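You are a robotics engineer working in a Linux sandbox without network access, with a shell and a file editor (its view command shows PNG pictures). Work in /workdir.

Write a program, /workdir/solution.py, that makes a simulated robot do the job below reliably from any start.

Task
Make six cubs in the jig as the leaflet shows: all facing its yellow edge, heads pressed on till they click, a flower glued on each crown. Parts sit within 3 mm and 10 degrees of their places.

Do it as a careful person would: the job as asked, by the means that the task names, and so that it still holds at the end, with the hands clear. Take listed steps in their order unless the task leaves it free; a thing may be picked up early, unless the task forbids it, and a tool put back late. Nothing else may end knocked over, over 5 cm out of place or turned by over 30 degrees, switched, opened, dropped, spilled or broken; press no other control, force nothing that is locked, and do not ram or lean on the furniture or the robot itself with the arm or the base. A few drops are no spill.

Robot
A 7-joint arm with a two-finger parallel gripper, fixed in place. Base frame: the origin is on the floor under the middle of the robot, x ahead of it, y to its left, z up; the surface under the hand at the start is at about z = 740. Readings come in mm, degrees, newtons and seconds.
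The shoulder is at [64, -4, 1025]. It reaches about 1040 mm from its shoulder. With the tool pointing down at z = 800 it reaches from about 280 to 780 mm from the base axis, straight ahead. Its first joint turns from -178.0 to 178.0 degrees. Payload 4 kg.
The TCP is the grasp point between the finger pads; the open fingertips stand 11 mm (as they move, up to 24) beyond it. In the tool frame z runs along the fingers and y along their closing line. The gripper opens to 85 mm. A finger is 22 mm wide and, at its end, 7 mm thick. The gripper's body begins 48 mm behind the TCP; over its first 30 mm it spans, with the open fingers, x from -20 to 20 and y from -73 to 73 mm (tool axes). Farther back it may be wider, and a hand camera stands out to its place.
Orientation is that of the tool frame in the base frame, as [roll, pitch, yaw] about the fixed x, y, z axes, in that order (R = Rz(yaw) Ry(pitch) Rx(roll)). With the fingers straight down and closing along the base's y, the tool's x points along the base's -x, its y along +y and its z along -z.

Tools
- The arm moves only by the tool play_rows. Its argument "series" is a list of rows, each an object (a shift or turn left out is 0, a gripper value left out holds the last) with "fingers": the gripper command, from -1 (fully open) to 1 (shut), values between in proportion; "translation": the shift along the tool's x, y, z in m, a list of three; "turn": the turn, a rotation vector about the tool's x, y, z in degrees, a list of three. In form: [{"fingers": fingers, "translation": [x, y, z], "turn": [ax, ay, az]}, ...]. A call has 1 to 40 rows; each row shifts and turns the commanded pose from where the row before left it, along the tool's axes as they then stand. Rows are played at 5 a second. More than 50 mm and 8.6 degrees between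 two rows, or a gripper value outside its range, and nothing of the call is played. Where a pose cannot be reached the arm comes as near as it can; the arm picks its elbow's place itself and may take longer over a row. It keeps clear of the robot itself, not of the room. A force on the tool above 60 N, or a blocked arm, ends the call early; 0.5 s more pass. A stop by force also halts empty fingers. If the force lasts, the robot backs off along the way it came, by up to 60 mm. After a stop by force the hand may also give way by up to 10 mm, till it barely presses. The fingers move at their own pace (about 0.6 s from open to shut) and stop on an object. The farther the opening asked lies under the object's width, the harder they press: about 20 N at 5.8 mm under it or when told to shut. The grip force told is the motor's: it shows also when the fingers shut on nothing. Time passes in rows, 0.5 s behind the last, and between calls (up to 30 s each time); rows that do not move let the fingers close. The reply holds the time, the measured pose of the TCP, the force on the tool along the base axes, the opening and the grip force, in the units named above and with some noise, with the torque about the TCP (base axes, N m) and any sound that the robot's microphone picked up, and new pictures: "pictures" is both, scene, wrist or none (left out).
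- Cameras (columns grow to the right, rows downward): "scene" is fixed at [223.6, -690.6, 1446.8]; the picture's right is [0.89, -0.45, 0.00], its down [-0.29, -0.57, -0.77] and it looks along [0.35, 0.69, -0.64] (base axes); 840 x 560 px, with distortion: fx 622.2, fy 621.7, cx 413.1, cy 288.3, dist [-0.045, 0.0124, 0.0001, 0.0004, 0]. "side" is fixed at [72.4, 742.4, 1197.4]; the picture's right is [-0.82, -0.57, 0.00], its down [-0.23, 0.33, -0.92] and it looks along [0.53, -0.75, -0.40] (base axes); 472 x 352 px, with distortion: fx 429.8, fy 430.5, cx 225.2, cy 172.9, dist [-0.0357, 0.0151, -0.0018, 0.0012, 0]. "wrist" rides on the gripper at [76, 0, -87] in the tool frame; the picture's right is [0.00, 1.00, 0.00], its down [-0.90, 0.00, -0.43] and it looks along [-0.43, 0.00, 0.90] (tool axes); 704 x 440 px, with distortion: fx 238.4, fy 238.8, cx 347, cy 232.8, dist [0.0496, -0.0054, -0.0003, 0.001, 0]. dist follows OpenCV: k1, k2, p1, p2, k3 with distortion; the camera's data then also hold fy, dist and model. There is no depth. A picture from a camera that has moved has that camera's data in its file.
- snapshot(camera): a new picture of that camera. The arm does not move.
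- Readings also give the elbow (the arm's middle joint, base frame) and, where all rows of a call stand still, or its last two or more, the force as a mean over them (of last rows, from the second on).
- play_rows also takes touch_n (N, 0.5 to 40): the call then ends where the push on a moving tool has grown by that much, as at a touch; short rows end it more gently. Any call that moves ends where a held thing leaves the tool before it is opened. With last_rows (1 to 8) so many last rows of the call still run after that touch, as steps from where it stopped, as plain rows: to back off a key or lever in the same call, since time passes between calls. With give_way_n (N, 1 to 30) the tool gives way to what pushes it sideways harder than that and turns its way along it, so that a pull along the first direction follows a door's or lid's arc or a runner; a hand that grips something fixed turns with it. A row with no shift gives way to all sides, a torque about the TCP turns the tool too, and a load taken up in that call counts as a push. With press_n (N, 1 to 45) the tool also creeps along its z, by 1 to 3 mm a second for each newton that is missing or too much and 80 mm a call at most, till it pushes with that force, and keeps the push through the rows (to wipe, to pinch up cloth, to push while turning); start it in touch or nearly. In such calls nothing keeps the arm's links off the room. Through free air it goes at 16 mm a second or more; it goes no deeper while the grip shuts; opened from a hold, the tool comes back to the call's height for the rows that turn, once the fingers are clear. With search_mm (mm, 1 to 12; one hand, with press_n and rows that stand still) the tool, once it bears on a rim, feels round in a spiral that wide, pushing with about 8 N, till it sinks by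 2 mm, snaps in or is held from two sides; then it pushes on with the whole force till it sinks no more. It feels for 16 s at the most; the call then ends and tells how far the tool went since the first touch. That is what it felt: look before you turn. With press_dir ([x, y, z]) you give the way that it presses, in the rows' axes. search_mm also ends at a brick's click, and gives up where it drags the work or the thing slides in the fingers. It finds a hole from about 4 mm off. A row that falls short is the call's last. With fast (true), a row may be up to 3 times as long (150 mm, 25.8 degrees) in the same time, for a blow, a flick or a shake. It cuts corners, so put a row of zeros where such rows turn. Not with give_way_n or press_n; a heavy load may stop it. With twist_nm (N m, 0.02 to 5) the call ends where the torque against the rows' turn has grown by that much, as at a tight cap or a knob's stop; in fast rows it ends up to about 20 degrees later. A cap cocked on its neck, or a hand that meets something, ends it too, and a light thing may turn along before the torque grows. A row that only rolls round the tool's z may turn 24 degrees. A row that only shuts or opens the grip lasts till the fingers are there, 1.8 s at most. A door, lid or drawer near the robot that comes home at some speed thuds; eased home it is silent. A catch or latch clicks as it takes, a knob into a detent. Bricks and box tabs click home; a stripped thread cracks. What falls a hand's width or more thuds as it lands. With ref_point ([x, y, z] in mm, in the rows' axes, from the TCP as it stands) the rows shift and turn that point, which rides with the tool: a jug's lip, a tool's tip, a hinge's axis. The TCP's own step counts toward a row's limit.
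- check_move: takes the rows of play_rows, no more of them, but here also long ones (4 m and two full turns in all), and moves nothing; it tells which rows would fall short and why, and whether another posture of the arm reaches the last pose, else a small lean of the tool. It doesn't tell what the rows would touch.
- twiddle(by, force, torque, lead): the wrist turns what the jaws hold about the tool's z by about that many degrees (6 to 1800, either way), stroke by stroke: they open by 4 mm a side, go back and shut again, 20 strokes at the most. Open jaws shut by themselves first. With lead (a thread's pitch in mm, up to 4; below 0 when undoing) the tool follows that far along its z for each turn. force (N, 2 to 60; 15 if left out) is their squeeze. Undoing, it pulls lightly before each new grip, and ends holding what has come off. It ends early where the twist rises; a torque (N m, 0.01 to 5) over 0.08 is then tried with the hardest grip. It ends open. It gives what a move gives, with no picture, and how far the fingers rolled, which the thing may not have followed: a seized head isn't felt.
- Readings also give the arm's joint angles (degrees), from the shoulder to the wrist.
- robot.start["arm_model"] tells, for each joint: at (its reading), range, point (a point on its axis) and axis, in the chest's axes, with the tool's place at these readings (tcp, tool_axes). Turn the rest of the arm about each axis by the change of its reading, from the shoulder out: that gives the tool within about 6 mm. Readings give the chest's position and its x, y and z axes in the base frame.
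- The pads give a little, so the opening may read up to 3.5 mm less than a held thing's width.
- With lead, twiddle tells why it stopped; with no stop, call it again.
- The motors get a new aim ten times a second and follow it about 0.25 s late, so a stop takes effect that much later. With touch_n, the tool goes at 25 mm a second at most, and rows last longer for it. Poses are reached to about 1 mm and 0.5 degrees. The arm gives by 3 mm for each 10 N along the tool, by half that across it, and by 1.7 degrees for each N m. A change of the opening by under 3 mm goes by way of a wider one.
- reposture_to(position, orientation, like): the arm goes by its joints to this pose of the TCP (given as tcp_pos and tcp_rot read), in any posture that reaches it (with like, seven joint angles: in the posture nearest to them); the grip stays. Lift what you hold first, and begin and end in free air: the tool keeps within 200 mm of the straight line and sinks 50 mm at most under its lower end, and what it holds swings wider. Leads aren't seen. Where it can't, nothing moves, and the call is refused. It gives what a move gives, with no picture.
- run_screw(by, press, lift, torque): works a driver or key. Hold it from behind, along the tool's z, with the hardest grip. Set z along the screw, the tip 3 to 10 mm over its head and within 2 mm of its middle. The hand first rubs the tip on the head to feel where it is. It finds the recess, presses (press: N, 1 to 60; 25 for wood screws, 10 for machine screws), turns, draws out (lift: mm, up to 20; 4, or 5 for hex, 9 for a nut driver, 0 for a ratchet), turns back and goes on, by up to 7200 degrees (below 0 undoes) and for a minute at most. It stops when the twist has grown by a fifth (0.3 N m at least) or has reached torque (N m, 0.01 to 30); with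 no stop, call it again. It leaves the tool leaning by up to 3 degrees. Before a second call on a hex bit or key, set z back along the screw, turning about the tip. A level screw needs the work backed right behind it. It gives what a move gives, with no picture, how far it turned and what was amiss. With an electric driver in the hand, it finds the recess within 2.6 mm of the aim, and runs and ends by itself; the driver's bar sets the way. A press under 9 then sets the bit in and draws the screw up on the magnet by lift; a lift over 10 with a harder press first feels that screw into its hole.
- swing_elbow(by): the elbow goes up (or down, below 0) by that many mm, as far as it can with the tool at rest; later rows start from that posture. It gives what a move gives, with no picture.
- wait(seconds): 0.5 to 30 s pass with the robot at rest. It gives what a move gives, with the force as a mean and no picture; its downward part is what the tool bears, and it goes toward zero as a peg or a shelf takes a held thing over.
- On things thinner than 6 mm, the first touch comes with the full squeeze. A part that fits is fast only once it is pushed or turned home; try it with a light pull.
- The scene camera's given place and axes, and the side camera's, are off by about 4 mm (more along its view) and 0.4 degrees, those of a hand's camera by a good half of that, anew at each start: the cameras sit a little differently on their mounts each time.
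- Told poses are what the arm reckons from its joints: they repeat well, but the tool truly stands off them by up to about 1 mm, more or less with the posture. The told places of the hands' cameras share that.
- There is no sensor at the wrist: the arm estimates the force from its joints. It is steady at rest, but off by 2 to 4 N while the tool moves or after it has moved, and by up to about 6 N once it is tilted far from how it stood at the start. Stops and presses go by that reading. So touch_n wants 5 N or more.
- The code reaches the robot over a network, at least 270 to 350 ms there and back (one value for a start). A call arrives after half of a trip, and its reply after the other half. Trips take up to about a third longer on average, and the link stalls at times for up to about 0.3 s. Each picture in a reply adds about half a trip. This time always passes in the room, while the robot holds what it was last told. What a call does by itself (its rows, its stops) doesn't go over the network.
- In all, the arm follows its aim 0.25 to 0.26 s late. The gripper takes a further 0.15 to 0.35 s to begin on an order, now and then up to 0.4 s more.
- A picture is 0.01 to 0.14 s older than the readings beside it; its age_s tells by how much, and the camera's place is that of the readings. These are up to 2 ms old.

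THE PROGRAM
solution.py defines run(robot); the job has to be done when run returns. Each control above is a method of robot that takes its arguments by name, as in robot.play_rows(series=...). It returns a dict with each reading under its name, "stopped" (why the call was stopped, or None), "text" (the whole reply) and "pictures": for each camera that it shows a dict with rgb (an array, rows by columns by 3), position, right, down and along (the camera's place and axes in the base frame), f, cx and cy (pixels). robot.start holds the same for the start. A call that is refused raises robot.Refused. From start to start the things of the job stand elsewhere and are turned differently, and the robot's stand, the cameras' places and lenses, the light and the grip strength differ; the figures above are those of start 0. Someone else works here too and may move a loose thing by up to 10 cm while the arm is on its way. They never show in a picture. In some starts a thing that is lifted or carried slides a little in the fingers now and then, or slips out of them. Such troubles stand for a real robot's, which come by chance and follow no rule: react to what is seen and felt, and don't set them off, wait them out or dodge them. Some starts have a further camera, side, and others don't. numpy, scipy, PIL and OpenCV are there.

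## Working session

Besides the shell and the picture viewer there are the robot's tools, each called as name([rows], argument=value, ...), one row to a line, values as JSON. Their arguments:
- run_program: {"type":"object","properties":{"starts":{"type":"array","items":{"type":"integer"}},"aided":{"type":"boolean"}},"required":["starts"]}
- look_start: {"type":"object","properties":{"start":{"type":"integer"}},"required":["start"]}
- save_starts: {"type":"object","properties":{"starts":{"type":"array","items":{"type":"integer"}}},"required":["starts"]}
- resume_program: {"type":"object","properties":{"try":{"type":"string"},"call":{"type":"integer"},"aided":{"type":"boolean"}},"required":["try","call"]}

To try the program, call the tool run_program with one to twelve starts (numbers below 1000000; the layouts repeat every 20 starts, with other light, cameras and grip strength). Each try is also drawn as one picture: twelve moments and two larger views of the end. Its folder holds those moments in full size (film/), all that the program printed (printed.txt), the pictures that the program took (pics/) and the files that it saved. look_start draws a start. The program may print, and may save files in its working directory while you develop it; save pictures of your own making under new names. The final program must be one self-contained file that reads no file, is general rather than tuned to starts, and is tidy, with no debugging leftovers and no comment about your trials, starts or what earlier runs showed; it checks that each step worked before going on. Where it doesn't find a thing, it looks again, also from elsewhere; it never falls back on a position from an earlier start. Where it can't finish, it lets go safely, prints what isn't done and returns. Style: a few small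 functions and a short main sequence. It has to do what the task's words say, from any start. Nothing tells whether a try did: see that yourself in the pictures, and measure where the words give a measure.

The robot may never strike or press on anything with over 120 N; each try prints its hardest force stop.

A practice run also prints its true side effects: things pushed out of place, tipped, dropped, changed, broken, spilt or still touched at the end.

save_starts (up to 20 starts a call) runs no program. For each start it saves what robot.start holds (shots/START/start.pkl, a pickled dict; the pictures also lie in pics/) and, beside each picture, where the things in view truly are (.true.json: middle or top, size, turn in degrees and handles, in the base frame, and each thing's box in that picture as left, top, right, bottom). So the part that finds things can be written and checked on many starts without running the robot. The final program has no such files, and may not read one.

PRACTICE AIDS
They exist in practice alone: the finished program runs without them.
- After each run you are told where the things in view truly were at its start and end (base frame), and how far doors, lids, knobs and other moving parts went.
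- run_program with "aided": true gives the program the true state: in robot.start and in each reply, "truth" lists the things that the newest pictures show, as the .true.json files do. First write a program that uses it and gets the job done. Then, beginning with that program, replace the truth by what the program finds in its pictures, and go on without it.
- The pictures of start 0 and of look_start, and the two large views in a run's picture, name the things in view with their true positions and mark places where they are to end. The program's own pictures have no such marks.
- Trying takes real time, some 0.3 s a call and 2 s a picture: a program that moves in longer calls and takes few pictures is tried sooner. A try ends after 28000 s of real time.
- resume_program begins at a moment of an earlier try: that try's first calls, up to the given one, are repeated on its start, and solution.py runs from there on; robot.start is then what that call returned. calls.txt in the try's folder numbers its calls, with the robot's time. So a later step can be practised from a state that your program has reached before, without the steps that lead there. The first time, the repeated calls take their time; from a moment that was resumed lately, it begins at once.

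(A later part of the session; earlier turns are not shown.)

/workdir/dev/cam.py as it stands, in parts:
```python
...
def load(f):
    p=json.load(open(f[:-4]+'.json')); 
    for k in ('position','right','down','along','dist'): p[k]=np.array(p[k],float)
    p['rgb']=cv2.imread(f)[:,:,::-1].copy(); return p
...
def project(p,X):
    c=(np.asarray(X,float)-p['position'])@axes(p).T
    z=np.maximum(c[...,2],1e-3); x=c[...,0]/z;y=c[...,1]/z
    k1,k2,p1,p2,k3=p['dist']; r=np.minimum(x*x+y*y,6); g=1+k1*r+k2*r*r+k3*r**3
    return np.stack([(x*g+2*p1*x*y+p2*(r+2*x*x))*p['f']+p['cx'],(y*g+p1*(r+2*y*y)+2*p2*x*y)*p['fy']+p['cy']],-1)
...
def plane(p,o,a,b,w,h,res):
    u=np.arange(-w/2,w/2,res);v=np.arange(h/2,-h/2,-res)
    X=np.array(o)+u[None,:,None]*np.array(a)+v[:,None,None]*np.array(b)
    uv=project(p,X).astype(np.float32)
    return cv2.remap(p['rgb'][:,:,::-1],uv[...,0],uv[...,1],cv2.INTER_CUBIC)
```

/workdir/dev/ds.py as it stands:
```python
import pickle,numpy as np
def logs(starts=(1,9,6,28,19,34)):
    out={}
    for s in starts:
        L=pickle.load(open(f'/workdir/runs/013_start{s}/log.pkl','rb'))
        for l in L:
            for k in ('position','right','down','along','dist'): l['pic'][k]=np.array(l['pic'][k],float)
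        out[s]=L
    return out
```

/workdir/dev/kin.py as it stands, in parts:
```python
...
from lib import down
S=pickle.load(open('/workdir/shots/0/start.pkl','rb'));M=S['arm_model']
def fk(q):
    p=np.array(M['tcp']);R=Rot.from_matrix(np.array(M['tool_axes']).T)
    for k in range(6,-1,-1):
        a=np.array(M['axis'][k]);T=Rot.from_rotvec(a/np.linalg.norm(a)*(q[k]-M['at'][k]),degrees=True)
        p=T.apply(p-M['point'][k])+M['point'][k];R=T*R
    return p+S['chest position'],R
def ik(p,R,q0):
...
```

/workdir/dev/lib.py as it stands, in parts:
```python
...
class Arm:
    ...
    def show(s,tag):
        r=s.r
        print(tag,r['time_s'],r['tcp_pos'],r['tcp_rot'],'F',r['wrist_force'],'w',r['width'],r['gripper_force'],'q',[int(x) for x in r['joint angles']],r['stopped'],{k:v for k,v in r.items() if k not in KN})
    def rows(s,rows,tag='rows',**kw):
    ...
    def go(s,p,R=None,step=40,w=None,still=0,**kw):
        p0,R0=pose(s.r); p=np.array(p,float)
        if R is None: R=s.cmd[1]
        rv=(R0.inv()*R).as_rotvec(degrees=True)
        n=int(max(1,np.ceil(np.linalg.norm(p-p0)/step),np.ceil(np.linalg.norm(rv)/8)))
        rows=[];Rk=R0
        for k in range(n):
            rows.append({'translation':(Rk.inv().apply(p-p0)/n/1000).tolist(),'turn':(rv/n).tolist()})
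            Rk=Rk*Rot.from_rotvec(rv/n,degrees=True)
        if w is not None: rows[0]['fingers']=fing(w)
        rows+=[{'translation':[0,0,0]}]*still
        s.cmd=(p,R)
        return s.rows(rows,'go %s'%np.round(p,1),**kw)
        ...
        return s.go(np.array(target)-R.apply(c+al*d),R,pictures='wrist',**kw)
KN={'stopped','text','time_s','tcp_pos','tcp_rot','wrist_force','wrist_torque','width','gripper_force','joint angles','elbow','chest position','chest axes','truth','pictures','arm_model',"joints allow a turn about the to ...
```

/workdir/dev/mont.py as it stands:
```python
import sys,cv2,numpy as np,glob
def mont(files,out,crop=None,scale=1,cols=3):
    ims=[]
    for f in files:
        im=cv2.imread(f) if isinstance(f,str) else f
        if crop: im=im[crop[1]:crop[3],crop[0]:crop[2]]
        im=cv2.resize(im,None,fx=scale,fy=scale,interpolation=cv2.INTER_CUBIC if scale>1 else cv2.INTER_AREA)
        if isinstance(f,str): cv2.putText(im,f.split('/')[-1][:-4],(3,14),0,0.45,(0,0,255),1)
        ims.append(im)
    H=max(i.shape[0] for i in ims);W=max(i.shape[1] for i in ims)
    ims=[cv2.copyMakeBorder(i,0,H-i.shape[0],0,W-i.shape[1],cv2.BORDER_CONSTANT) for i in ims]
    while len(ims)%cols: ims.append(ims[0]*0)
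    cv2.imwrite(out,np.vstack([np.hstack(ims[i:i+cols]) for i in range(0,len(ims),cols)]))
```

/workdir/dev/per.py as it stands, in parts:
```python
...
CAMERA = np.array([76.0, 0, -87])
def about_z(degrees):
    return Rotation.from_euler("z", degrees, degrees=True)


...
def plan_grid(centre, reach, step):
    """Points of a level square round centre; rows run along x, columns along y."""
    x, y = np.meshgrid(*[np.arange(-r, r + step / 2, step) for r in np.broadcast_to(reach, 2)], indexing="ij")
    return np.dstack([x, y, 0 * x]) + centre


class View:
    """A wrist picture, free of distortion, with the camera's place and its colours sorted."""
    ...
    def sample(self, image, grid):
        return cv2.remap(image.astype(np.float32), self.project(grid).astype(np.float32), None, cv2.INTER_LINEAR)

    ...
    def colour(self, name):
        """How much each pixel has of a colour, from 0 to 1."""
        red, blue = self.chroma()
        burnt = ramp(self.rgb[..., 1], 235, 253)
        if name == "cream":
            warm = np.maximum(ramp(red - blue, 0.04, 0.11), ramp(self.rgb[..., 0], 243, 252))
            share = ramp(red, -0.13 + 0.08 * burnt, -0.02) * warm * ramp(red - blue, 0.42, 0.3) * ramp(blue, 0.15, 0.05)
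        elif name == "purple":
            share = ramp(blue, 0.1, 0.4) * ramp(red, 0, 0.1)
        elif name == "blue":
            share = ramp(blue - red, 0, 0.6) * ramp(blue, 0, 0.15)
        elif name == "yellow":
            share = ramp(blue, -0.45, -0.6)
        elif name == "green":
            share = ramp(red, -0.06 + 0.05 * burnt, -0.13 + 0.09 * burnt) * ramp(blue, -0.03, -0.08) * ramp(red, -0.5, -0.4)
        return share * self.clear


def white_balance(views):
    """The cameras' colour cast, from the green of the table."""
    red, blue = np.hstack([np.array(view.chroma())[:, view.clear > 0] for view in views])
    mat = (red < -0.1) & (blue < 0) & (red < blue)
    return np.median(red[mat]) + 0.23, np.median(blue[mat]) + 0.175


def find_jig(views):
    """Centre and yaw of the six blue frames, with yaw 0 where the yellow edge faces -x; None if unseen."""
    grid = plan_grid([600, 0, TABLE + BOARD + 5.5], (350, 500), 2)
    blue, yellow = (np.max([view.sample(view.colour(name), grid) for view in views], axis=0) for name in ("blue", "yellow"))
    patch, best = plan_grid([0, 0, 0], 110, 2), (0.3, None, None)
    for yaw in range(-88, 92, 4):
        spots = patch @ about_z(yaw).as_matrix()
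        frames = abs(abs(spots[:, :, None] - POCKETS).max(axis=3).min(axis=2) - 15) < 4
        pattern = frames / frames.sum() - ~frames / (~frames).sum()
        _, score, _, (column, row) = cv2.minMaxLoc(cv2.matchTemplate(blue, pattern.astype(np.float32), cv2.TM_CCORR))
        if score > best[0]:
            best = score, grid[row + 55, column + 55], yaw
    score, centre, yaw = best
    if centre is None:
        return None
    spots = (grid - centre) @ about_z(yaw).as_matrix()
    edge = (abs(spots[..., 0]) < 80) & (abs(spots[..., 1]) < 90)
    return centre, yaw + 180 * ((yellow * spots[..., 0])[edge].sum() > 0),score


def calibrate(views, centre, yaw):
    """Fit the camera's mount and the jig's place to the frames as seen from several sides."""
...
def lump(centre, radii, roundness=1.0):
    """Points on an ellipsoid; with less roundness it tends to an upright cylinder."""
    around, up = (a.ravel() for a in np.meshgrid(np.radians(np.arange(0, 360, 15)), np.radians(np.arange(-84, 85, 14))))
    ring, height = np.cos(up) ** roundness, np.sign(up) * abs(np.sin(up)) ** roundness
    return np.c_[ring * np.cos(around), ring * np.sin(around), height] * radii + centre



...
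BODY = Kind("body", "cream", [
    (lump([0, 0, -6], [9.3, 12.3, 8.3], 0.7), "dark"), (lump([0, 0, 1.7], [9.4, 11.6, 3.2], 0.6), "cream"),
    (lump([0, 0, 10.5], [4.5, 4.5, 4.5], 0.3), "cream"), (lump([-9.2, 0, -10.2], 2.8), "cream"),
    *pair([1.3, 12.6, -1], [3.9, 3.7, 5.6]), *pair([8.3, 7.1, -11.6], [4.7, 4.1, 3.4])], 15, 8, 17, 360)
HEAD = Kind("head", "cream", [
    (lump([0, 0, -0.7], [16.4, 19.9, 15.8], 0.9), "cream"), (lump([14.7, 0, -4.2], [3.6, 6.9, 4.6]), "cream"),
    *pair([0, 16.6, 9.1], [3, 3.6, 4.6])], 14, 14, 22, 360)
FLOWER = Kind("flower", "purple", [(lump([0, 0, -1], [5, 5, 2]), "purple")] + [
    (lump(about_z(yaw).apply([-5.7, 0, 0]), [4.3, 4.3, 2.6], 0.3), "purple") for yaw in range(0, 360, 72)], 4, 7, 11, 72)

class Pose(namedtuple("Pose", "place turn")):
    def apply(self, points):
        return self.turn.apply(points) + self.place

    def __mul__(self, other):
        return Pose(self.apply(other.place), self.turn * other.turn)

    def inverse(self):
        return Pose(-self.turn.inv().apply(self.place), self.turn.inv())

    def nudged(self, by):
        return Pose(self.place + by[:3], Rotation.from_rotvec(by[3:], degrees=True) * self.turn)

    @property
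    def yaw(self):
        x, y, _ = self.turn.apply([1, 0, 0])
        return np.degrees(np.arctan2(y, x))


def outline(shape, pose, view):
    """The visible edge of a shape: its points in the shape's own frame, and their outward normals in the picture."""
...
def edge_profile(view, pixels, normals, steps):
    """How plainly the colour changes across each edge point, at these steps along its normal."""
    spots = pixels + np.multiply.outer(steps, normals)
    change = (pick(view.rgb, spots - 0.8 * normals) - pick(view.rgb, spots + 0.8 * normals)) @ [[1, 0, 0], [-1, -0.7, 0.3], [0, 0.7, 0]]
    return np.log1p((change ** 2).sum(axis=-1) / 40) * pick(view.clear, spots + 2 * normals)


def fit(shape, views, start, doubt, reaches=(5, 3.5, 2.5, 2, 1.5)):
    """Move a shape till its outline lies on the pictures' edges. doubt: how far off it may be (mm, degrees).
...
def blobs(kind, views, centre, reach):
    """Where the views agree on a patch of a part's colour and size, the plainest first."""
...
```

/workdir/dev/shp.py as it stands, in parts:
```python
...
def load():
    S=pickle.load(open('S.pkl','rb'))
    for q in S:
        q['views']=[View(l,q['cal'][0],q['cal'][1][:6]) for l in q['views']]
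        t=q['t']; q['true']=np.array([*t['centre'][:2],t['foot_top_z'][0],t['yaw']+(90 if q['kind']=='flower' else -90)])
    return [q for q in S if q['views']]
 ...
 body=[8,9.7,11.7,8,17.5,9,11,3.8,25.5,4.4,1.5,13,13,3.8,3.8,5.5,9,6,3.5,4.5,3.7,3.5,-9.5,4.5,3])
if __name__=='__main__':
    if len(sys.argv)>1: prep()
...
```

```bash
cd /workdir/dev; cat > v.py <<'E'
from per import *
import shp,pickle,time
np.set_printoptions(suppress=True,precision=2,linewidth=200)
S=shp.load(); KK=dict(body=BODY,head=HEAD,flower=FLOWER)
def hyp(K,views,p):
    R=[fit(K.shape,views,Pose(p,about_z(y)),[3,3,2,.01,.01,20]) for y in range(0,K.symmetry,30 if K.symmetry>90 else 24)]
    return sorted(R,key=lambda r:-r[1])
out={}
for q in S:
    K=KK[q['kind']]
    for nm,views in (('high',q['views'][:1]),('hover',q['views'][1:]),('both',q['views'] if len(q['views'])>1 else [])):
        if not views: continue
        t=time.time(); P,sc=blobs(K,views,q['true'],60)
        if not len(P): print('none',q['s'],q['kind'],nm); continue
        p=P[np.linalg.norm(P[:,:2]-q['true'][:2],axis=1).argmin()]
        R=hyp(K,views,p); b=R[0]; t=time.time()-t
        dy=lambda a,b:(a-b+K.symmetry/2)%K.symmetry-K.symmetry/2
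        alt=max([r[1] for r in R if abs(dy(r[0].yaw,b[0].yaw))>15]+[0])
        oth=hyp(HEAD if K is BODY else BODY,views,p)[0][1] if K is not FLOWER and nm=='high' else 0
        e=b[0].place-q['true'][:3]-[0,0,K.rise]
        if K is not FLOWER: e+=about_z(q['true'][3]).apply([1.1,0,0])
        e[0]-=q['cal'][1][6]-574.4
        out.setdefault((K.name,nm),[]).append([*e,dy(b[0].yaw,q['true'][3]),b[1],b[1]-alt,oth,t,np.linalg.norm(p[:2]-b[0].place[:2])])
for k,v in out.items():
    v=np.array(v); print(k,len(v),'mean',v.mean(0)[:4],'sd',v.std(0)[:4],'max',abs(v).max(0)[[0,1,2,3,6,7,8]],'min q,margin',v.min(0)[4:6],'med',np.median(v,0)[4:6])
E
time python v.py
```

```text
('body', 'high') 24 mean [-0.26  0.28  1.39 -0.03] sd [0.37 0.86 1.38 0.44] max [1.07 1.64 3.13 0.94 0.25 0.22 2.94] min q,margin [0.47 0.17] med [0.62 0.32]
('body', 'hover') 14 mean [0.05 0.16 0.43 0.07] sd [0.57 0.94 1.01 0.35] max [1.32 1.63 1.9  0.61 0.   0.26 2.97] min q,margin [0.41 0.17] med [0.51 0.26]
('body', 'both') 14 mean [-0.16  0.28  0.25 -0.08] sd [0.39 0.8  0.48 0.47] max [0.85 1.56 1.05 0.86 0.   0.47 3.01] min q,margin [0.44 0.2 ] med [0.54 0.27]
('head', 'high') 24 mean [-0.08  0.62  0.01 -0.08] sd [0.35 0.94 1.34 0.57] max [0.86 2.48 2.83 1.35 0.23 0.14 7.29] min q,margin [0.65 0.06] med [0.73 0.13]
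('head', 'hover') 16 mean [0.25 0.47 0.48 0.07] sd [0.42 0.65 0.64 0.56] max [1.37 1.98 1.56 1.1  0.   0.29 4.41] min q,margin [0.57 0.08] med [0.69 0.1 ]
('head', 'both') 16 mean [0.11 0.73 0.02 0.03] sd [0.34 0.6  0.48 0.54] max [0.82 2.35 0.95 1.1  0.   0.48 7.27] min q,margin [0.53 0.07] med [0.62 0.1 ]
('flower', 'high') 18 mean [-0.34  0.29  1.04  7.88] sd [ 0.3   0.87  1.89 34.05] max [ 0.88  1.72  2.59 35.77  0.    0.05  2.08] min q,margin [0.5 0.5] med [0.74 0.74]
('flower', 'hover') 10 mean [  0.15   0.41   0.75 -21.16] sd [ 0.56  1.24  1.01 28.39] max [ 1.11  2.13  1.87 35.92  0.    0.06  2.14] min q,margin [0.4  0.31] med [0.59 0.56]
('flower', 'both') 10 mean [-0.1   0.24  0.24  0.28] sd [ 0.27  1.13  0.7  35.52] max [ 0.59  1.63  1.19 35.95  0.    0.09  1.45] min q,margin [0.47 0.47] med [0.61 0.6 ]
real	0m36.101s
user	0m35.085s
sys	0m1.496s
```

```bash
cd /workdir/dev; python - <<'E'
from cam import *
ims=[]
c=np.array([815.3,-211.3,805.])
for f in sorted(glob.glob('/workdir/runs/003_start0/pics/*wrist.png')+glob.glob('/workdir/runs/005_start0/pics/*wrist.png')):
    p=load(f); d_=np.linalg.norm(c-p['position']); uv=project(p,c)
    if d_<330 and 100<uv[0]<600 and 40<uv[1]<330:
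        r=(c-p['position'])/d_; a=np.cross(r,[0,0,1]);a/=np.linalg.norm(a); b=np.cross(a,r)
        im=plane(p,c,a,b,130,160,1/3)
        cv2.putText(im,f"{f[14:17]}/{f[-13:-10]} el{np.degrees(np.arcsin(-r[2])):.0f} az{np.degrees(np.arctan2(-r[1],-r[0])):.0f} d{d_:.0f}",(2,12),0,.45,(0,0,255))
        ims.append(im)
mont(ims[:10],'m1.png',cols=5); print(len(ims))
F=sorted(glob.glob('/workdir/runs/005_start0/pics/*wrist.png'))[1:]
mont(F[-6:],'m2.png',crop=(227,100,467,400),scale=1.3,cols=6)
E
```

```text
15
```

View /workdir/dev/m1.png

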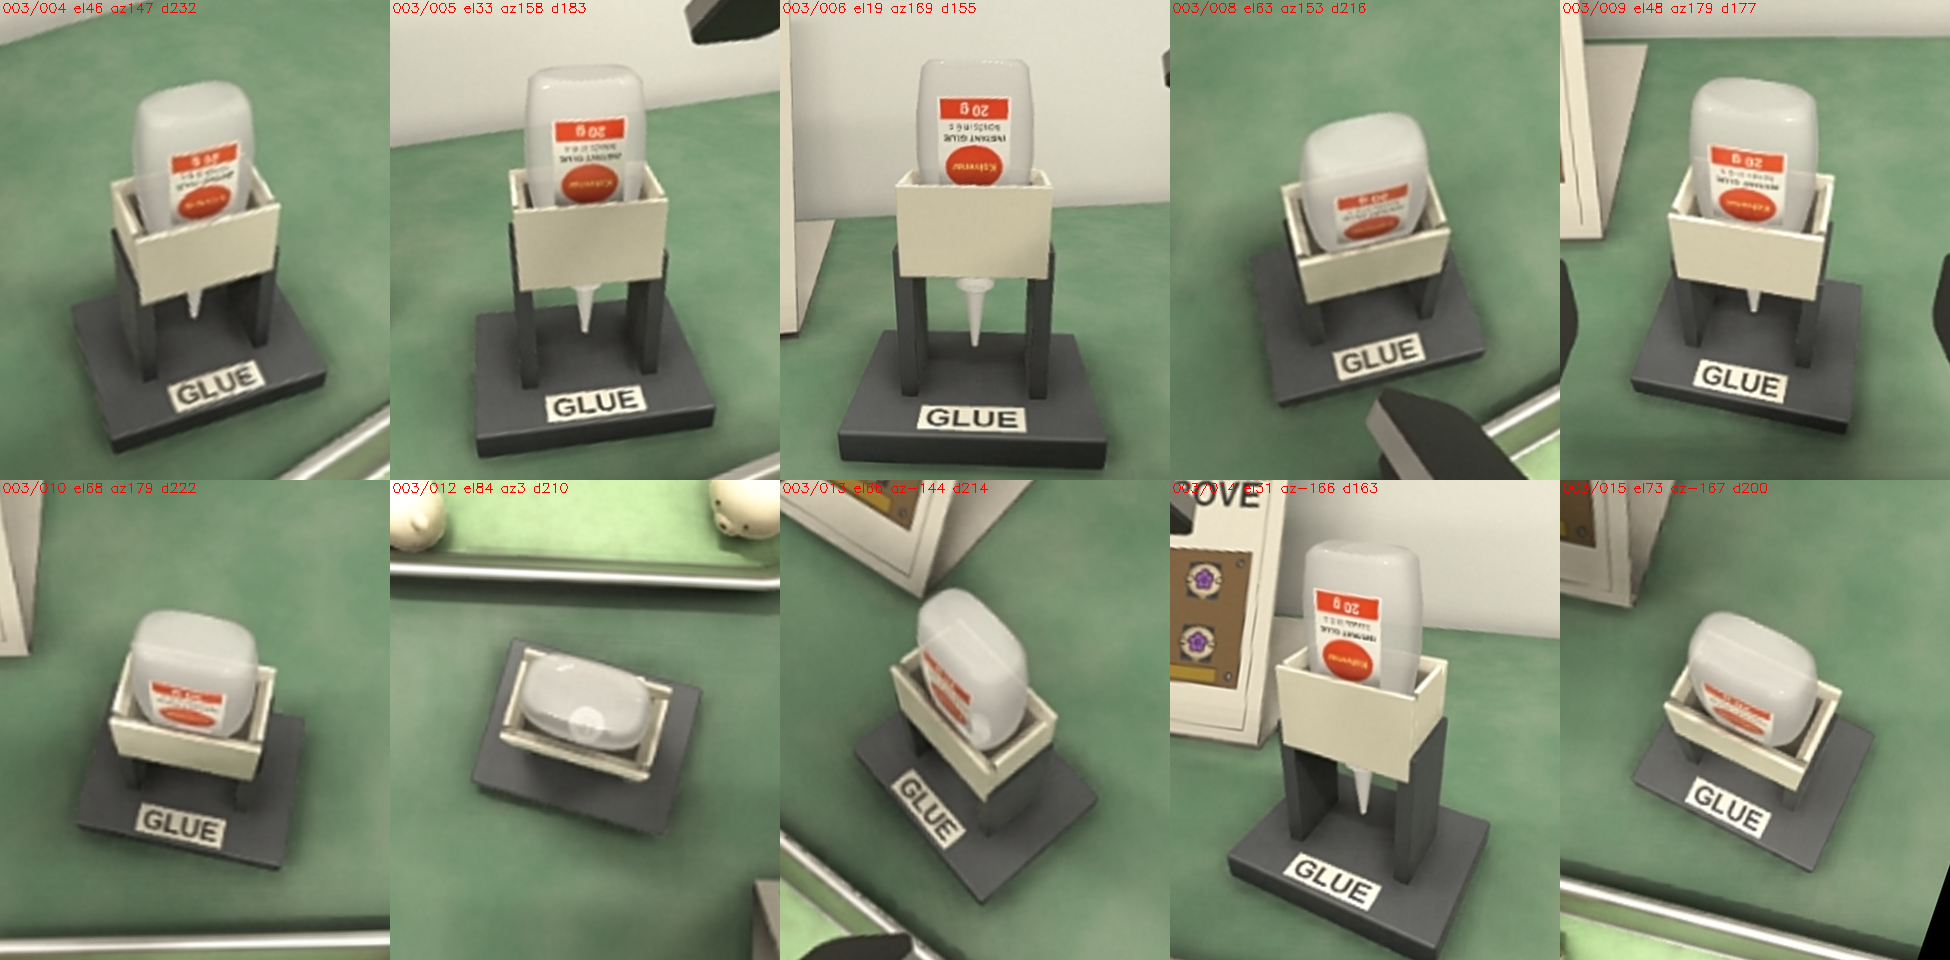

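View /workdir/dev/m2.png

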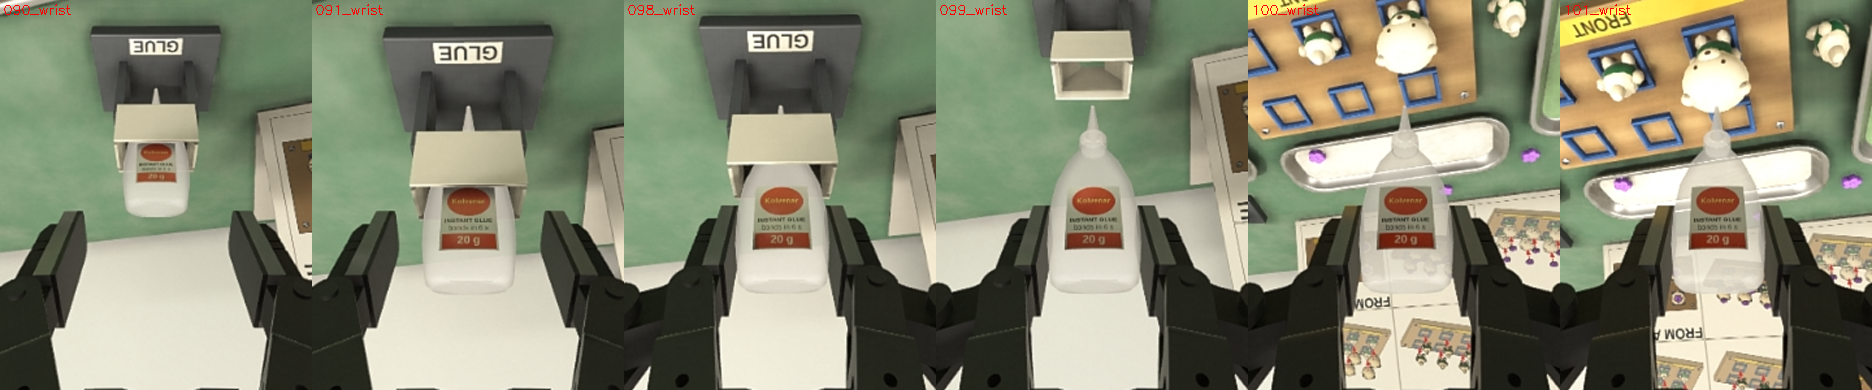

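```bash
cd /workdir/dev; cat >> per.py <<'E'


def box(centre, half):
    return np.array([[x, y, z] for x in (-1, 1) for y in (-1, 1) for z in (-1, 1)]) * half + centre


def rings(*levels):
    """Points on a stack of level ellipses, each given as height and two radii."""
    return np.vstack([lump([0, 0, z], [x, y, 0], 0)[:24] for z, x, y in levels])
E
cat > shg.py <<'E'
from per import *
import per,cam,glob,pickle,json
from mont import mont
np.set_printoptions(suppress=True,precision=2,linewidth=200)
def view(f,w=85,**k):
    p=cam.load(f); A=Rotation.from_matrix(np.array([p['right'],p['down'],p['along']]).T)
    T=A*Rotation.from_matrix(np.array([[0,1,0],[-.9,0,-.43],[-.43,0,.9]]).T).inv()
    return View(dict(pictures=dict(wrist=p),tcp_rot=T.as_euler('xyz',degrees=True),tcp_pos=p['position']-T.apply(CAMERA),width=w),**k)
def draw(shape,pose,v,r=80,size=400):
    e,_=outline(shape,pose,v); c=pose.apply([0,0,65])
    u=v.project(c); h=r*v.focal[0]/np.linalg.norm(c-v.origin); k=size/2/h
    M=np.array([[k,0,size/2-k*u[0]],[0,k,size/2-k*u[1]]])
    im=cv2.warpAffine((v.rgb[:,:,::-1]*(.6+.4*v.clear[...,None])).astype(np.uint8),M,(size,size),flags=cv2.INTER_CUBIC)
    for p in v.project(pose.apply(e)): cv2.circle(im,tuple(np.round((M@[*p,1])*8).astype(int)),5,(255,0,0),-1,cv2.LINE_AA,3)
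    return im
def bottle(p): return [(rings((p[0],p[1],p[2]),(p[0]-4,p[3],p[4]),(95,p[5],p[6]),(78,p[7],p[8]),(66,p[9],p[10]),(56,p[11],p[12])),'grey'),(rings((56,p[13],p[13]),(p[14],p[13],p[13])),'grey'),(rings((47,p[15],p[15]),(p[16],1,1)),'grey'),
   (box([-10,0,p[17]],[0,p[18],p[19]]),'red'),(lump([-10,0,p[20]],[0,p[21],p[22]]),'red')]
def stand(p): return [(box([p[0],0,p[1]/2],[p[2],p[3],p[1]/2]),'dark'),(box([0,0,p[4]],p[5:8]),'cream'),(box([p[8],0,p[1]],[p[9],p[10],0]),'white')]+[(box([0,s*p[11],40],[p[12],p[13],29]),'dark') for s in (1,-1)]
if __name__=='__main__':
    F=sorted(glob.glob('/workdir/runs/002_start0/pics/*wrist.png')); V=[view(f) for f in F]
    tint=white_balance(V)
    for v in V: v.tint=tint
    x,n,r=calibrate(V,np.array([625.4,40.5,759.5]),0); print(x,n,r); pickle.dump((tint,x),open('cal0.pkl','wb'))
    k=dict(tint=tint,mount=x[:6])
    A=[view(f'/workdir/runs/003_start0/pics/{n:03d}_wrist.png',**k) for n in (4,5,6,8,9,10,13,14,15)]+[view(f'/workdir/runs/005_start0/pics/090_wrist.png',55,**k)]
    B=[view(f'/workdir/runs/005_start0/pics/099_wrist.png',36,**k)]
    p0=np.array([120,8,15.5,9.5,17.5,10,18.3,10,17.5,8.5,14,6,7,5.5,46,3,24,104,11.3,3,86,9.3,7, 0,11,31,41,71.5,14,23,14.5,-23,5,16,21,13,3.]); p=p0.copy(); n=len(p)
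    X=np.array([[815.3,-211.3,740,-13.7],[815.3,-211.3,825,-13.7]])
    bl=lambda p,i: bottle(p)+(stand(p[23:]) if i==0 else [])
    for it in range(7):
        RA=[];Rb=[]
        for iq,Vs in enumerate((A,B)):
            sh=bl(p,iq); allp=np.vstack([a for a,_ in sh]); D=[np.vstack([a for a,_ in bl(p+.01*np.eye(n)[k],iq)])-allp for k in range(n)]
            pose=Pose(X[iq,:3],about_z(X[iq,3]))
            for v in Vs:
                e,N=outline(sh,pose,v); W=pose.apply(e); px=v.project(W); R=4 if it<4 else 2; ss=np.arange(-R,R+.01,.1)
                C=edge_profile(v,px,N,ss); k=C.argmax(0); w=np.clip(C.max(0)-.7,0,1.5)*(k>0)*(k<len(ss)-1); d=ss[k]; w=w/np.sqrt(1+(d/(2 if it<4 else .7))**2)
                # nearest segment of a piece
                idx=[]
                segs=[];o=0
                for a,_ in sh:
                    h=cv2.convexHull(v.project(pose.apply(a)).astype(np.float32),returnPoints=False).ravel()+o; segs+=list(zip(h,np.roll(h,1))); o+=len(a)
                segs=np.array(segs); P,Q=allp[segs[:,0]],allp[segs[:,1]]; t=np.clip(((e[:,None]-P)*(Q-P)).sum(2)/((Q-P)**2).sum(1).clip(1e-9),0,1); j=np.linalg.norm(P+t[...,None]*(Q-P)-e[:,None],axis=2).argmin(1); t=t[np.arange(len(e)),j][:,None]
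                M=np.zeros((len(e),n+8)); f=lambda dW:((v.project(W+dW)-px)*N).sum(1)/.01
                for k in range(n): M[:,k]=f(pose.turn.apply(D[k][segs[j,0]]*(1-t)+D[k][segs[j,1]]*t))
                for k in range(3): M[:,n+4*iq+k]=f(np.eye(3)[k]*.01)
                M[:,n+4*iq+3]=f(about_z(X[iq,3]+.01).apply(e)+pose.place-W)
                RA.append(M*w[:,None]);Rb.append(d*w)
        pw=np.r_[np.full(n,1.5),.3,.3,30,.3,.3,.3,.3,3]; M=np.vstack(RA+[np.diag(pw)]); b=np.concatenate(Rb+[pw*np.r_[p0-p,np.zeros(8)]])
        dx=np.linalg.lstsq(M,b,rcond=None)[0]; p+=dx[:n]; X+=dx[n:].reshape(2,4)
    print(p[:23].round(1).tolist(),p[23:].round(1).tolist(),X)
    mont([draw(bl(p,0),Pose(X[0,:3],about_z(X[0,3])),v) for v in A[1:]]+[draw(bl(p,1),Pose(X[1,:3],about_z(X[1,3])),B[0])],'m1.png',cols=5)
E
python shg.py
cat > v.py <<'E'
from per import *
from ds import logs
from mont import mont
import pickle
D=logs((9,)); cal={q['s']:q['cal'] for q in pickle.load(open('S.pkl','rb'))}
L=D[9]
for l in L: l['pictures']={'wrist':l['pic']}
V=[View(l,cal[9][0],cal[9][1][:6]) for l in L]
for name,c,r,vs in (('rim',[600,10,0],(50,14),(2,5,6,9)),('felt rim',[715,0,0],(22,22),(5,6,9))):
  o=[]
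  for z in range(744,780,2):
    g=plan_grid(np.array([c[0],c[1],z]),r,.5); I=[V[i].sample(V[i].rgb[...,0],g) for i in vs]; I=[np.maximum(i-cv2.GaussianBlur(i,(0,0),5),0) for i in I]
    o.append((z,round(float(np.mean(np.corrcoef([i.ravel() for i in I]))),2)))
  print(name,o)
best=[]
for x0 in range(835,870,2):
  for lean in np.arange(.1,.7,.03):
    y,z=np.meshgrid(np.arange(-320,0,1.5),np.arange(745,810,1.5)); g=np.dstack([x0+lean*(z-740),y,z]); I=[V[i].sample(V[i].rgb[...,2],g) for i in (5,6,7)]
    best.append((np.mean(np.corrcoef([i.ravel() for i in I])),x0,lean))
print(max(best))
mont([V[i].sample(V[i].rgb[:,:,::-1],plan_grid(np.array([720,-100,752]),(220,420),.8)).astype(np.uint8)[::-1,::-1] for i in (6,)],'m2.png',cols=1)
E
python v.py
```

```text
[ -0.75  -1.49  -0.28  -0.4    0.17   0.16 625.79  40.28 759.5    0.05] 26 0.8817856807073213
[120.9, 8.1, 15.3, 9.9, 16.6, 12.2, 19.7, 10.3, 17.9, 8.3, 12.9, 5.6, 6.8, 6.6, 48.1, 3.6, 24.7, 101.6, 10.6, 3.2, 88.9, 7.9, 3.8] [-0.4, 12.5, 30.7, 41.4, 71.7, 14.4, 22.9, 14.3, -24.2, 5.6, 17.0, 21.5, 14.6, 2.3] [[ 815.48 -210.77  739.97  -13.35]
 [ 816.94 -210.26  824.16  -13.34]]
rim [(744, 0.36), (746, 0.37), (748, 0.4), (750, 0.44), (752, 0.56), (754, 0.61), (756, 0.59), (758, 0.55), (760, 0.48), (762, 0.42), (764, 0.37), (766, 0.36), (768, 0.35), (770, 0.35), (772, 0.36), (774, 0.36), (776, 0.36), (778, 0.37)]
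felt rim [(744, nan), (746, nan), (748, nan), (750, nan), (752, nan), (754, nan), (756, nan), (758, nan), (760, nan), (762, nan), (764, nan), (766, nan), (768, nan), (770, nan), (772, nan), (774, nan), (776, nan), (778, nan)]
(np.float64(0.7946633632161859), 835, np.float64(0.22))
numpy/lib/_function_base_impl.py:3065: RuntimeWarning: invalid value encountered in divide
  c /= stddev[:, None]
numpy/lib/_function_base_impl.py:3066: RuntimeWarning: invalid value encountered in divide
  c /= stddev[None, :]
```

View /workdir/dev/m1.png

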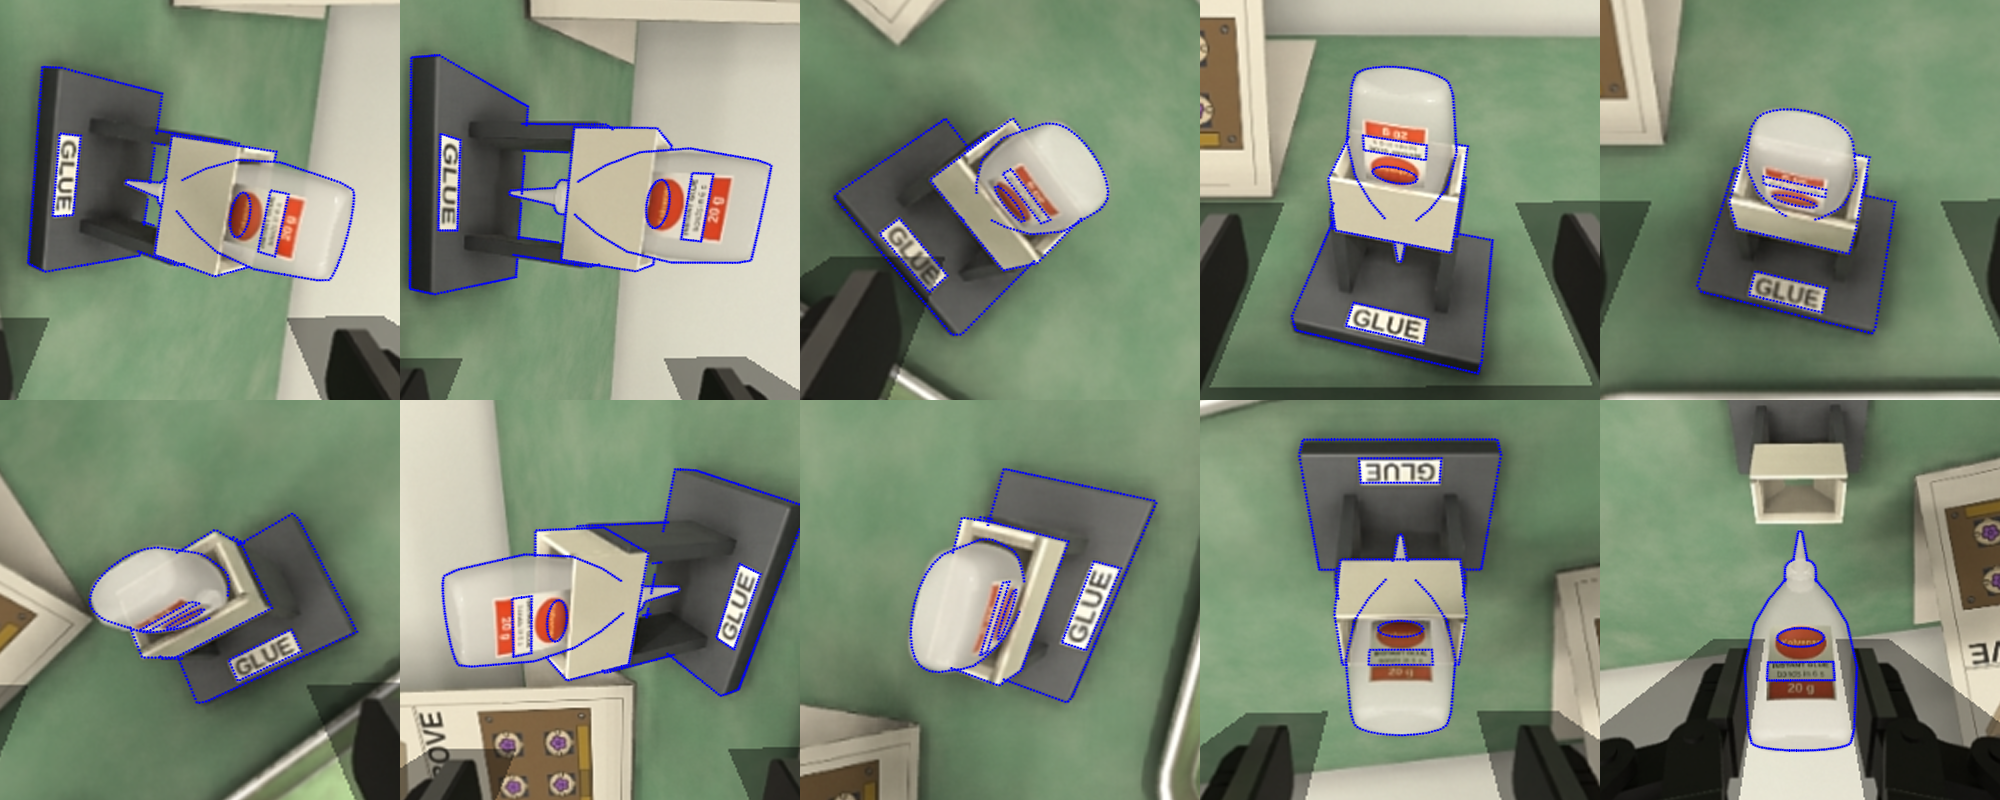

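```bash
cd /workdir/dev; sed -i 's/104,11.3,3,86,9.3,7,/108,11,3.3,91,9,6.5,/' shg.py; python shg.py; python - <<'E'
s=open('v.py').read()
s=s.replace("range(835,870,2)","range(815,850,2)").replace("np.arange(.1,.7,.03)","np.arange(.1,.6,.03)").replace("('felt rim',[715,0,0],(22,22),(5,6,9))","('felt rim',[740,0,0],(25,25),(5,6,7))")
open('v.py','w').write(s)
E
python v.py 2>&1 | tail -2
```

```text
[ -0.75  -1.49  -0.28  -0.4    0.17   0.16 625.79  40.28 759.5    0.05] 26 0.8817856807073213
[120.8, 7.9, 15.2, 9.7, 16.7, 12.4, 19.6, 10.2, 18.0, 8.4, 12.8, 5.7, 6.7, 6.5, 48.2, 3.6, 24.6, 107.5, 9.6, 2.9, 90.9, 8.4, 6.4] [-0.6, 12.5, 30.7, 41.5, 71.5, 14.6, 22.9, 14.3, -24.4, 5.6, 17.0, 21.5, 14.7, 2.3] [[ 815.7  -210.83  739.96  -13.31]
 [ 815.9  -210.03  824.96  -13.36]]
felt rim [(744, 0.5), (746, 0.52), (748, 0.56), (750, 0.64), (752, 0.74), (754, 0.77), (756, 0.64), (758, 0.54), (760, 0.49), (762, 0.44), (764, 0.42), (766, 0.41), (768, 0.38), (770, 0.38), (772, 0.38), (774, 0.4), (776, 0.41), (778, 0.39)]
(np.float64(0.8131420962307905), 823, np.float64(0.49))
```

View /workdir/dev/m2.png

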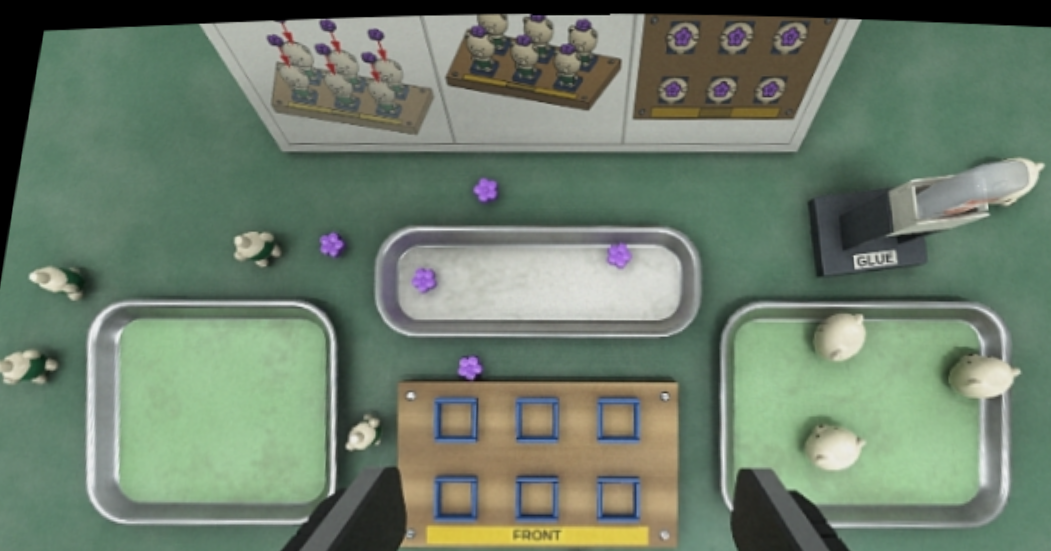

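```bash
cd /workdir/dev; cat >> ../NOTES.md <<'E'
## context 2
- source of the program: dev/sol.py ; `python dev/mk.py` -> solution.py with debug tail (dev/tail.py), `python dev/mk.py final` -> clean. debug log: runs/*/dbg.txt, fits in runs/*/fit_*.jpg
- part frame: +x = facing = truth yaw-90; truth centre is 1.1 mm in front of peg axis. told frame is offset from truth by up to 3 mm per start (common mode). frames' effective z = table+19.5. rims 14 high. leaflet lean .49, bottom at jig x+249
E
cat > sol.py <<'E'
"""Makes six cubs in the jig: the bodies, then the heads, then a glued flower on each crown.

Lengths are in mm and angles in degrees. A part's own frame has x toward its face and z up.
"""
from collections import namedtuple

import cv2
import numpy as np
from scipy import ndimage
from scipy.optimize import least_squares
from scipy.spatial import cKDTree
from scipy.spatial.transform import Rotation

TABLE = 740.0                       # nominal; a touch refines it
SHOULDER = np.array([60, 0, 1025])
WRIST = 309.5                       # from the TCP back to the middle of the wrist
CAMERA = np.array([76, 0, -87])
TRAVEL = 930                        # TCP height at which a held part clears the glue stand
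HOVER = 55                          # the hand looks from this far back before it grips
BOARD, FRAMES = 14, 19.5            # over the table: the jig's board, the middle of its blue frames
POCKETS = np.array([[x, y, 0] for x in (31.1, -31.1) for y in (64, 0, -64)])
NECK, CROWN = 37, 14.4              # from the board up to a head's middle, from there up to its crown
NOZZLE = np.array([0, 0, 24.6])     # in the frame of the bottle, which is that of its stand
HOLD = 7.5                          # seconds; the leaflet asks for 6
UP = np.array([0, 0, 1.0])


class Setback(Exception):
    """A step did not work out; it may be tried again."""


# ---------------------------------------------------------------- geometry

def wrap(angle, period=360):
    return (angle + period / 2) % period - period / 2


def ramp(value, low, high):
    return np.clip((value - low) / (high - low), 0, 1)


def about_z(yaw):
    return Rotation.from_rotvec(np.multiply.outer(yaw, UP), degrees=True)


def pointing(yaw, tilt=0):
    """The tool pointing down with its camera toward yaw, and its fingers swung that way by tilt."""
    return Rotation.from_euler("xyz", np.stack(np.broadcast_arrays(180, -tilt, yaw), axis=-1), degrees=True)


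def bearing(place):
    return np.degrees(np.arctan2(place[1], place[0]))


def apart(a, b):
    return np.linalg.norm(np.subtract(a, b)[..., :2], axis=-1)


def level_grid(centre, reach, step):
    """Points of a level patch round centre; rows run along x, columns along y."""
    x, y = np.meshgrid(*[np.arange(-r, r + step / 2, step) for r in np.broadcast_to(reach, 2)], indexing="ij")
    return np.dstack([x, y, 0 * x]) + centre


class Pose(namedtuple("Pose", "place turn")):
    def apply(self, points):
        return self.turn.apply(points) + self.place

    def __mul__(self, other):
        return Pose(self.apply(other.place), self.turn * other.turn)

    def inverse(self):
        return Pose(-self.turn.inv().apply(self.place), self.turn.inv())

    def nudged(self, by):
        return Pose(self.place + by[:3], Rotation.from_rotvec(by[3:], degrees=True) * self.turn)

    def raised(self, by):
        return Pose(self.place + by * UP, self.turn)

    def backed(self, by):
        return Pose(self.apply(-by * UP), self.turn)

    @property
    def yaw(self):
        return bearing(self.turn.apply([1, 0, 0]))

    @property
    def lean(self):
        return np.degrees(np.arccos(np.clip(self.turn.apply(UP)[2], -1, 1)))


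# ---------------------------------------------------------------- shapes: lists of convex pieces with their colours

def lump(centre, radii, roundness=1.0):
    """Points on an ellipsoid; with less roundness it tends to an upright cylinder."""
    around, up = np.radians(np.mgrid[0:360:15, -84:85:14]).reshape(2, -1)
    ring, height = np.cos(up) ** roundness, np.sign(up) * abs(np.sin(up)) ** roundness
    return np.c_[ring * np.cos(around), ring * np.sin(around), height] * radii + centre


def pair(centre, radii):
    return [(lump(np.multiply(centre, [1, side, 1]), radii), "cream") for side in (1, -1)]


def box(centre, half):
    return np.mgrid[-1:2:2, -1:2:2, -1:2:2].reshape(3, -1).T * half + centre


def rings(*levels):
    """Points on a stack of level ellipses, each given by its height and two radii."""
    return np.vstack([lump([0, 0, z], [x, y, 0], 0) for z, x, y in levels])


# rise: height of the part's middle; core, span: radii that its colour fills and stays within, seen from above;
# opening: of the fingers round it; tips: their height over its middle; width: what they then read.
Kind = namedtuple("Kind", "name colour symmetry rise core span opening tips width shape")
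BODY = Kind("body", "cream", 360, 15, 8, 16, 24, 6.8, 8.8, [
    (lump([0, 0, -6], [9.3, 12.3, 8.3], 0.7), "green"), (lump([0, 0, 1.7], [9.4, 11.6, 3.2], 0.6), "cream"),
    (lump([0, 0, 10.5], 4.5, 0.3), "cream"), (lump([-9.2, 0, -10.2], 2.8), "cream"),
    *pair([1.3, 12.6, -1], [3.9, 3.7, 5.6]), *pair([8.3, 7.1, -11.6], [4.7, 4.1, 3.4])])
HEAD = Kind("head", "cream", 360, 14, 15, 23, 51, -8, 34.8, [
    (lump([0, 0, -0.7], [16.4, 19.9, 15.8], 0.9), "cream"), (lump([14.7, 0, -4.2], [3.6, 6.9, 4.6]), "cream"),
    *pair([0, 16.6, 9.1], [3, 3.6, 4.6])])
FLOWER = Kind("flower", "purple", 72, 4, 7, 12, 30, -2.3, 19.5, [(lump([0, 0, -1], [5, 5, 2]), "purple")] + [
    (lump(about_z(yaw).apply([-5.7, 0, 0]), [4.3, 4.3, 2.6], 0.3), "purple") for yaw in range(0, 360, 72)])
BOTTLE_TOP = [(121, 7.9, 15.2), (117, 9.7, 16.7), (95, 11.5, 19.2)]
BOTTLE = [(rings(*BOTTLE_TOP, (78, 10.2, 18), (66, 8.4, 12.8), (56, 5.7, 6.7)), "grey"),
          (rings((56, 6.5, 6.5), (48, 6.5, 6.5)), "grey"), (rings((47, 3.6, 3.6), (NOZZLE[2], 1, 1)), "grey"),
          (box([-10, 0, 107.5], [0, 10.5, 3]), "red"), (lump([-10, 0, 91], [0, 8.6, 6.4]), "red")]
STAND = [(box([0, 0, 6.2], [30.7, 41.5, 6.2]), "dark"), (box([-24, 0, 12.5], [5.6, 17, 0]), "white"),
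         (box([0, 0, 71.5], [14.6, 22.9, 14.3]), "cream"), (box([0, 0, 40], [14.7, 23.8, 29]), "dark"),
         (rings(*BOTTLE_TOP, (86, 10, 18)), "grey")]


def fingertip(width):
    """How far the fingertips stand beyond the TCP."""
    return np.interp(width, [0, 35, 60, 85], [24, 23.5, 19, 11])


# ---------------------------------------------------------------- pictures

class View:
    """A wrist picture, free of distortion, with the place of its camera."""

    def __init__(self, reply, tint, mount):
        picture = reply["pictures"]["wrist"]
        self.focal = np.array([picture["f"], picture["fy"]])
        self.middle = np.array([picture["cx"], picture["cy"]])
        lens = np.vstack([np.c_[np.diag(self.focal), self.middle], UP])
        self.rgb = cv2.undistort(picture["rgb"], lens, np.array(picture["dist"])).astype(np.float32)
        axes = np.column_stack([picture[name] for name in ("right", "down", "along")])
        self.told = Pose(np.array(picture["position"]), Rotation.from_matrix(axes))
        self.tint = tint
        self.set_mount(mount)
        self.clear = (self.past_the_gripper(reply) & self.rgb.any(axis=2)).astype(np.float32)

    def set_mount(self, mount):
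        """Correct the told place by how the camera is shifted and turned on its mount."""
        self.origin = self.told.apply(mount[:3])
        self.axes = (self.told.turn * Rotation.from_rotvec(mount[3:], degrees=True)).as_matrix()

    def past_the_gripper(self, reply):
        tool = Rotation.from_euler("xyz", reply["tcp_rot"], degrees=True).as_matrix()
        flat = (np.dstack(np.meshgrid(*map(np.arange, self.rgb.shape[1::-1]))) - self.middle) / self.focal
        rays = np.dstack([flat, np.ones(flat.shape[:2])]) @ (self.axes.T @ tool)
        eye = (self.origin - reply["tcp_pos"]) @ tool
        near, far = (eye + rays * (x - eye[0]) / np.minimum(rays[..., :1], -1e-3) for x in (12, -12))
        back, gap = fingertip(reply["width"]) + 1.5 - near[..., 2], reply["width"] / 2 - 1
        finger = (back > 0) & (abs(far[..., 1]) > gap) & (abs(near[..., 1]) < gap + 14 + 0.45 * back)
        return ~finger & (near[..., 2] > -40)

    def project(self, points):
        seen = (points - self.origin) @ self.axes
        return seen[..., :2] / np.maximum(seen[..., 2:], 1) * self.focal + self.middle

    def sample(self, image, grid):
        return pick(image, self.project(grid))

    def chroma(self):
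        """Redness and blueness against green, less the camera's colour cast."""
        red, green, blue = np.log(cv2.GaussianBlur(self.rgb, (0, 0), 0.6) + 4).transpose(2, 0, 1)
        return red - green - self.tint[0], blue - green - self.tint[1]

    def colour(self, name):
        """How much each pixel has of a colour, from 0 to 1."""
        red, blue = self.chroma()
        burnt = ramp(self.rgb[..., 1], 235, 253)
        if name == "cream":
            warm = np.maximum(ramp(red - blue, 0.04, 0.11), ramp(self.rgb[..., 0], 243, 252))
            share = warm * ramp(red, 0.08 * burnt - 0.13, -0.02) * ramp(red - blue, 0.42, 0.3) * ramp(blue, 0.15, 0.05)
        elif name == "green":
            share = ramp(red - 0.06 * burnt, -0.07, -0.12) * ramp(blue, -0.03, -0.08) * ramp(red, -0.5, -0.4)
        elif name == "purple":
            share = ramp(blue, 0.1, 0.4) * ramp(red, 0, 0.1)
        elif name == "blue":
            share = ramp(blue - red, 0, 0.6) * ramp(blue, 0, 0.15)
        elif name == "yellow":
            share = ramp(blue, -0.45, -0.6)
        else:
            usual = np.median(self.rgb[..., 1][self.clear > 0])
            share = ramp(self.rgb[..., 1] / usual, 0.8, 0.65) * ramp(abs(red) + abs(blue), 0.3, 0.2)
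        return (share * self.clear).astype(np.float32)


def pick(image, pixels):
    return cv2.remap(image, pixels.astype(np.float32), None, cv2.INTER_LINEAR)


def colour_cast(views):
    """The camera's colour cast, from the green of the table."""
    red, blue = np.hstack([np.array(view.chroma())[:, view.clear > 0] for view in views])
    mat = (red < -0.1) & (red < blue) & (blue < 0)
    return np.median(red[mat]) + 0.23, np.median(blue[mat]) + 0.175


def seen_anywhere(views, colour, grid):
    return np.max([view.sample(view.colour(colour), grid) for view in views], axis=0)


def ring_mean(image, inner, outer):
    radius = np.hypot(*np.mgrid[-int(outer):int(outer) + 1, -int(outer):int(outer) + 1])
    ring = ((inner <= radius) & (radius <= outer)).astype(np.float32)
    return cv2.filter2D(image, -1, ring / ring.sum())


def patches(views, colour, core, span, centre, reach):
    """Where the views agree on a round patch of a colour at the height of centre, the plainest first."""
    grid = level_grid(centre, reach, 2)
    total = weight = 0
    for view in views:
        share, clear = view.sample(view.colour(colour), grid), view.sample(view.clear, grid)
        steep = (view.origin[2] - centre[2]) / np.linalg.norm(grid - view.origin, axis=2)
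        trust = ramp(ring_mean(clear, 0, core / 2 + 2), 0.8, 1) * steep ** 3
        total += trust * (ring_mean(share, core / 6, core / 2) - 1.5 * ring_mean(share, span / 2, span / 2 + 2))
        weight += trust
    score = total / (weight + 0.01)
    peaks = (score == ndimage.maximum_filter(score, span | 1)) & (score > 0.3)
    return list(grid[peaks][np.argsort(-score[peaks])])


def outline(shape, pose, view):
    """The visible edge of a shape: points in the shape's own frame, and their outward normals in the picture."""
    flat = [view.project(pose.apply(points)).astype(np.float32) for points, _ in shape]
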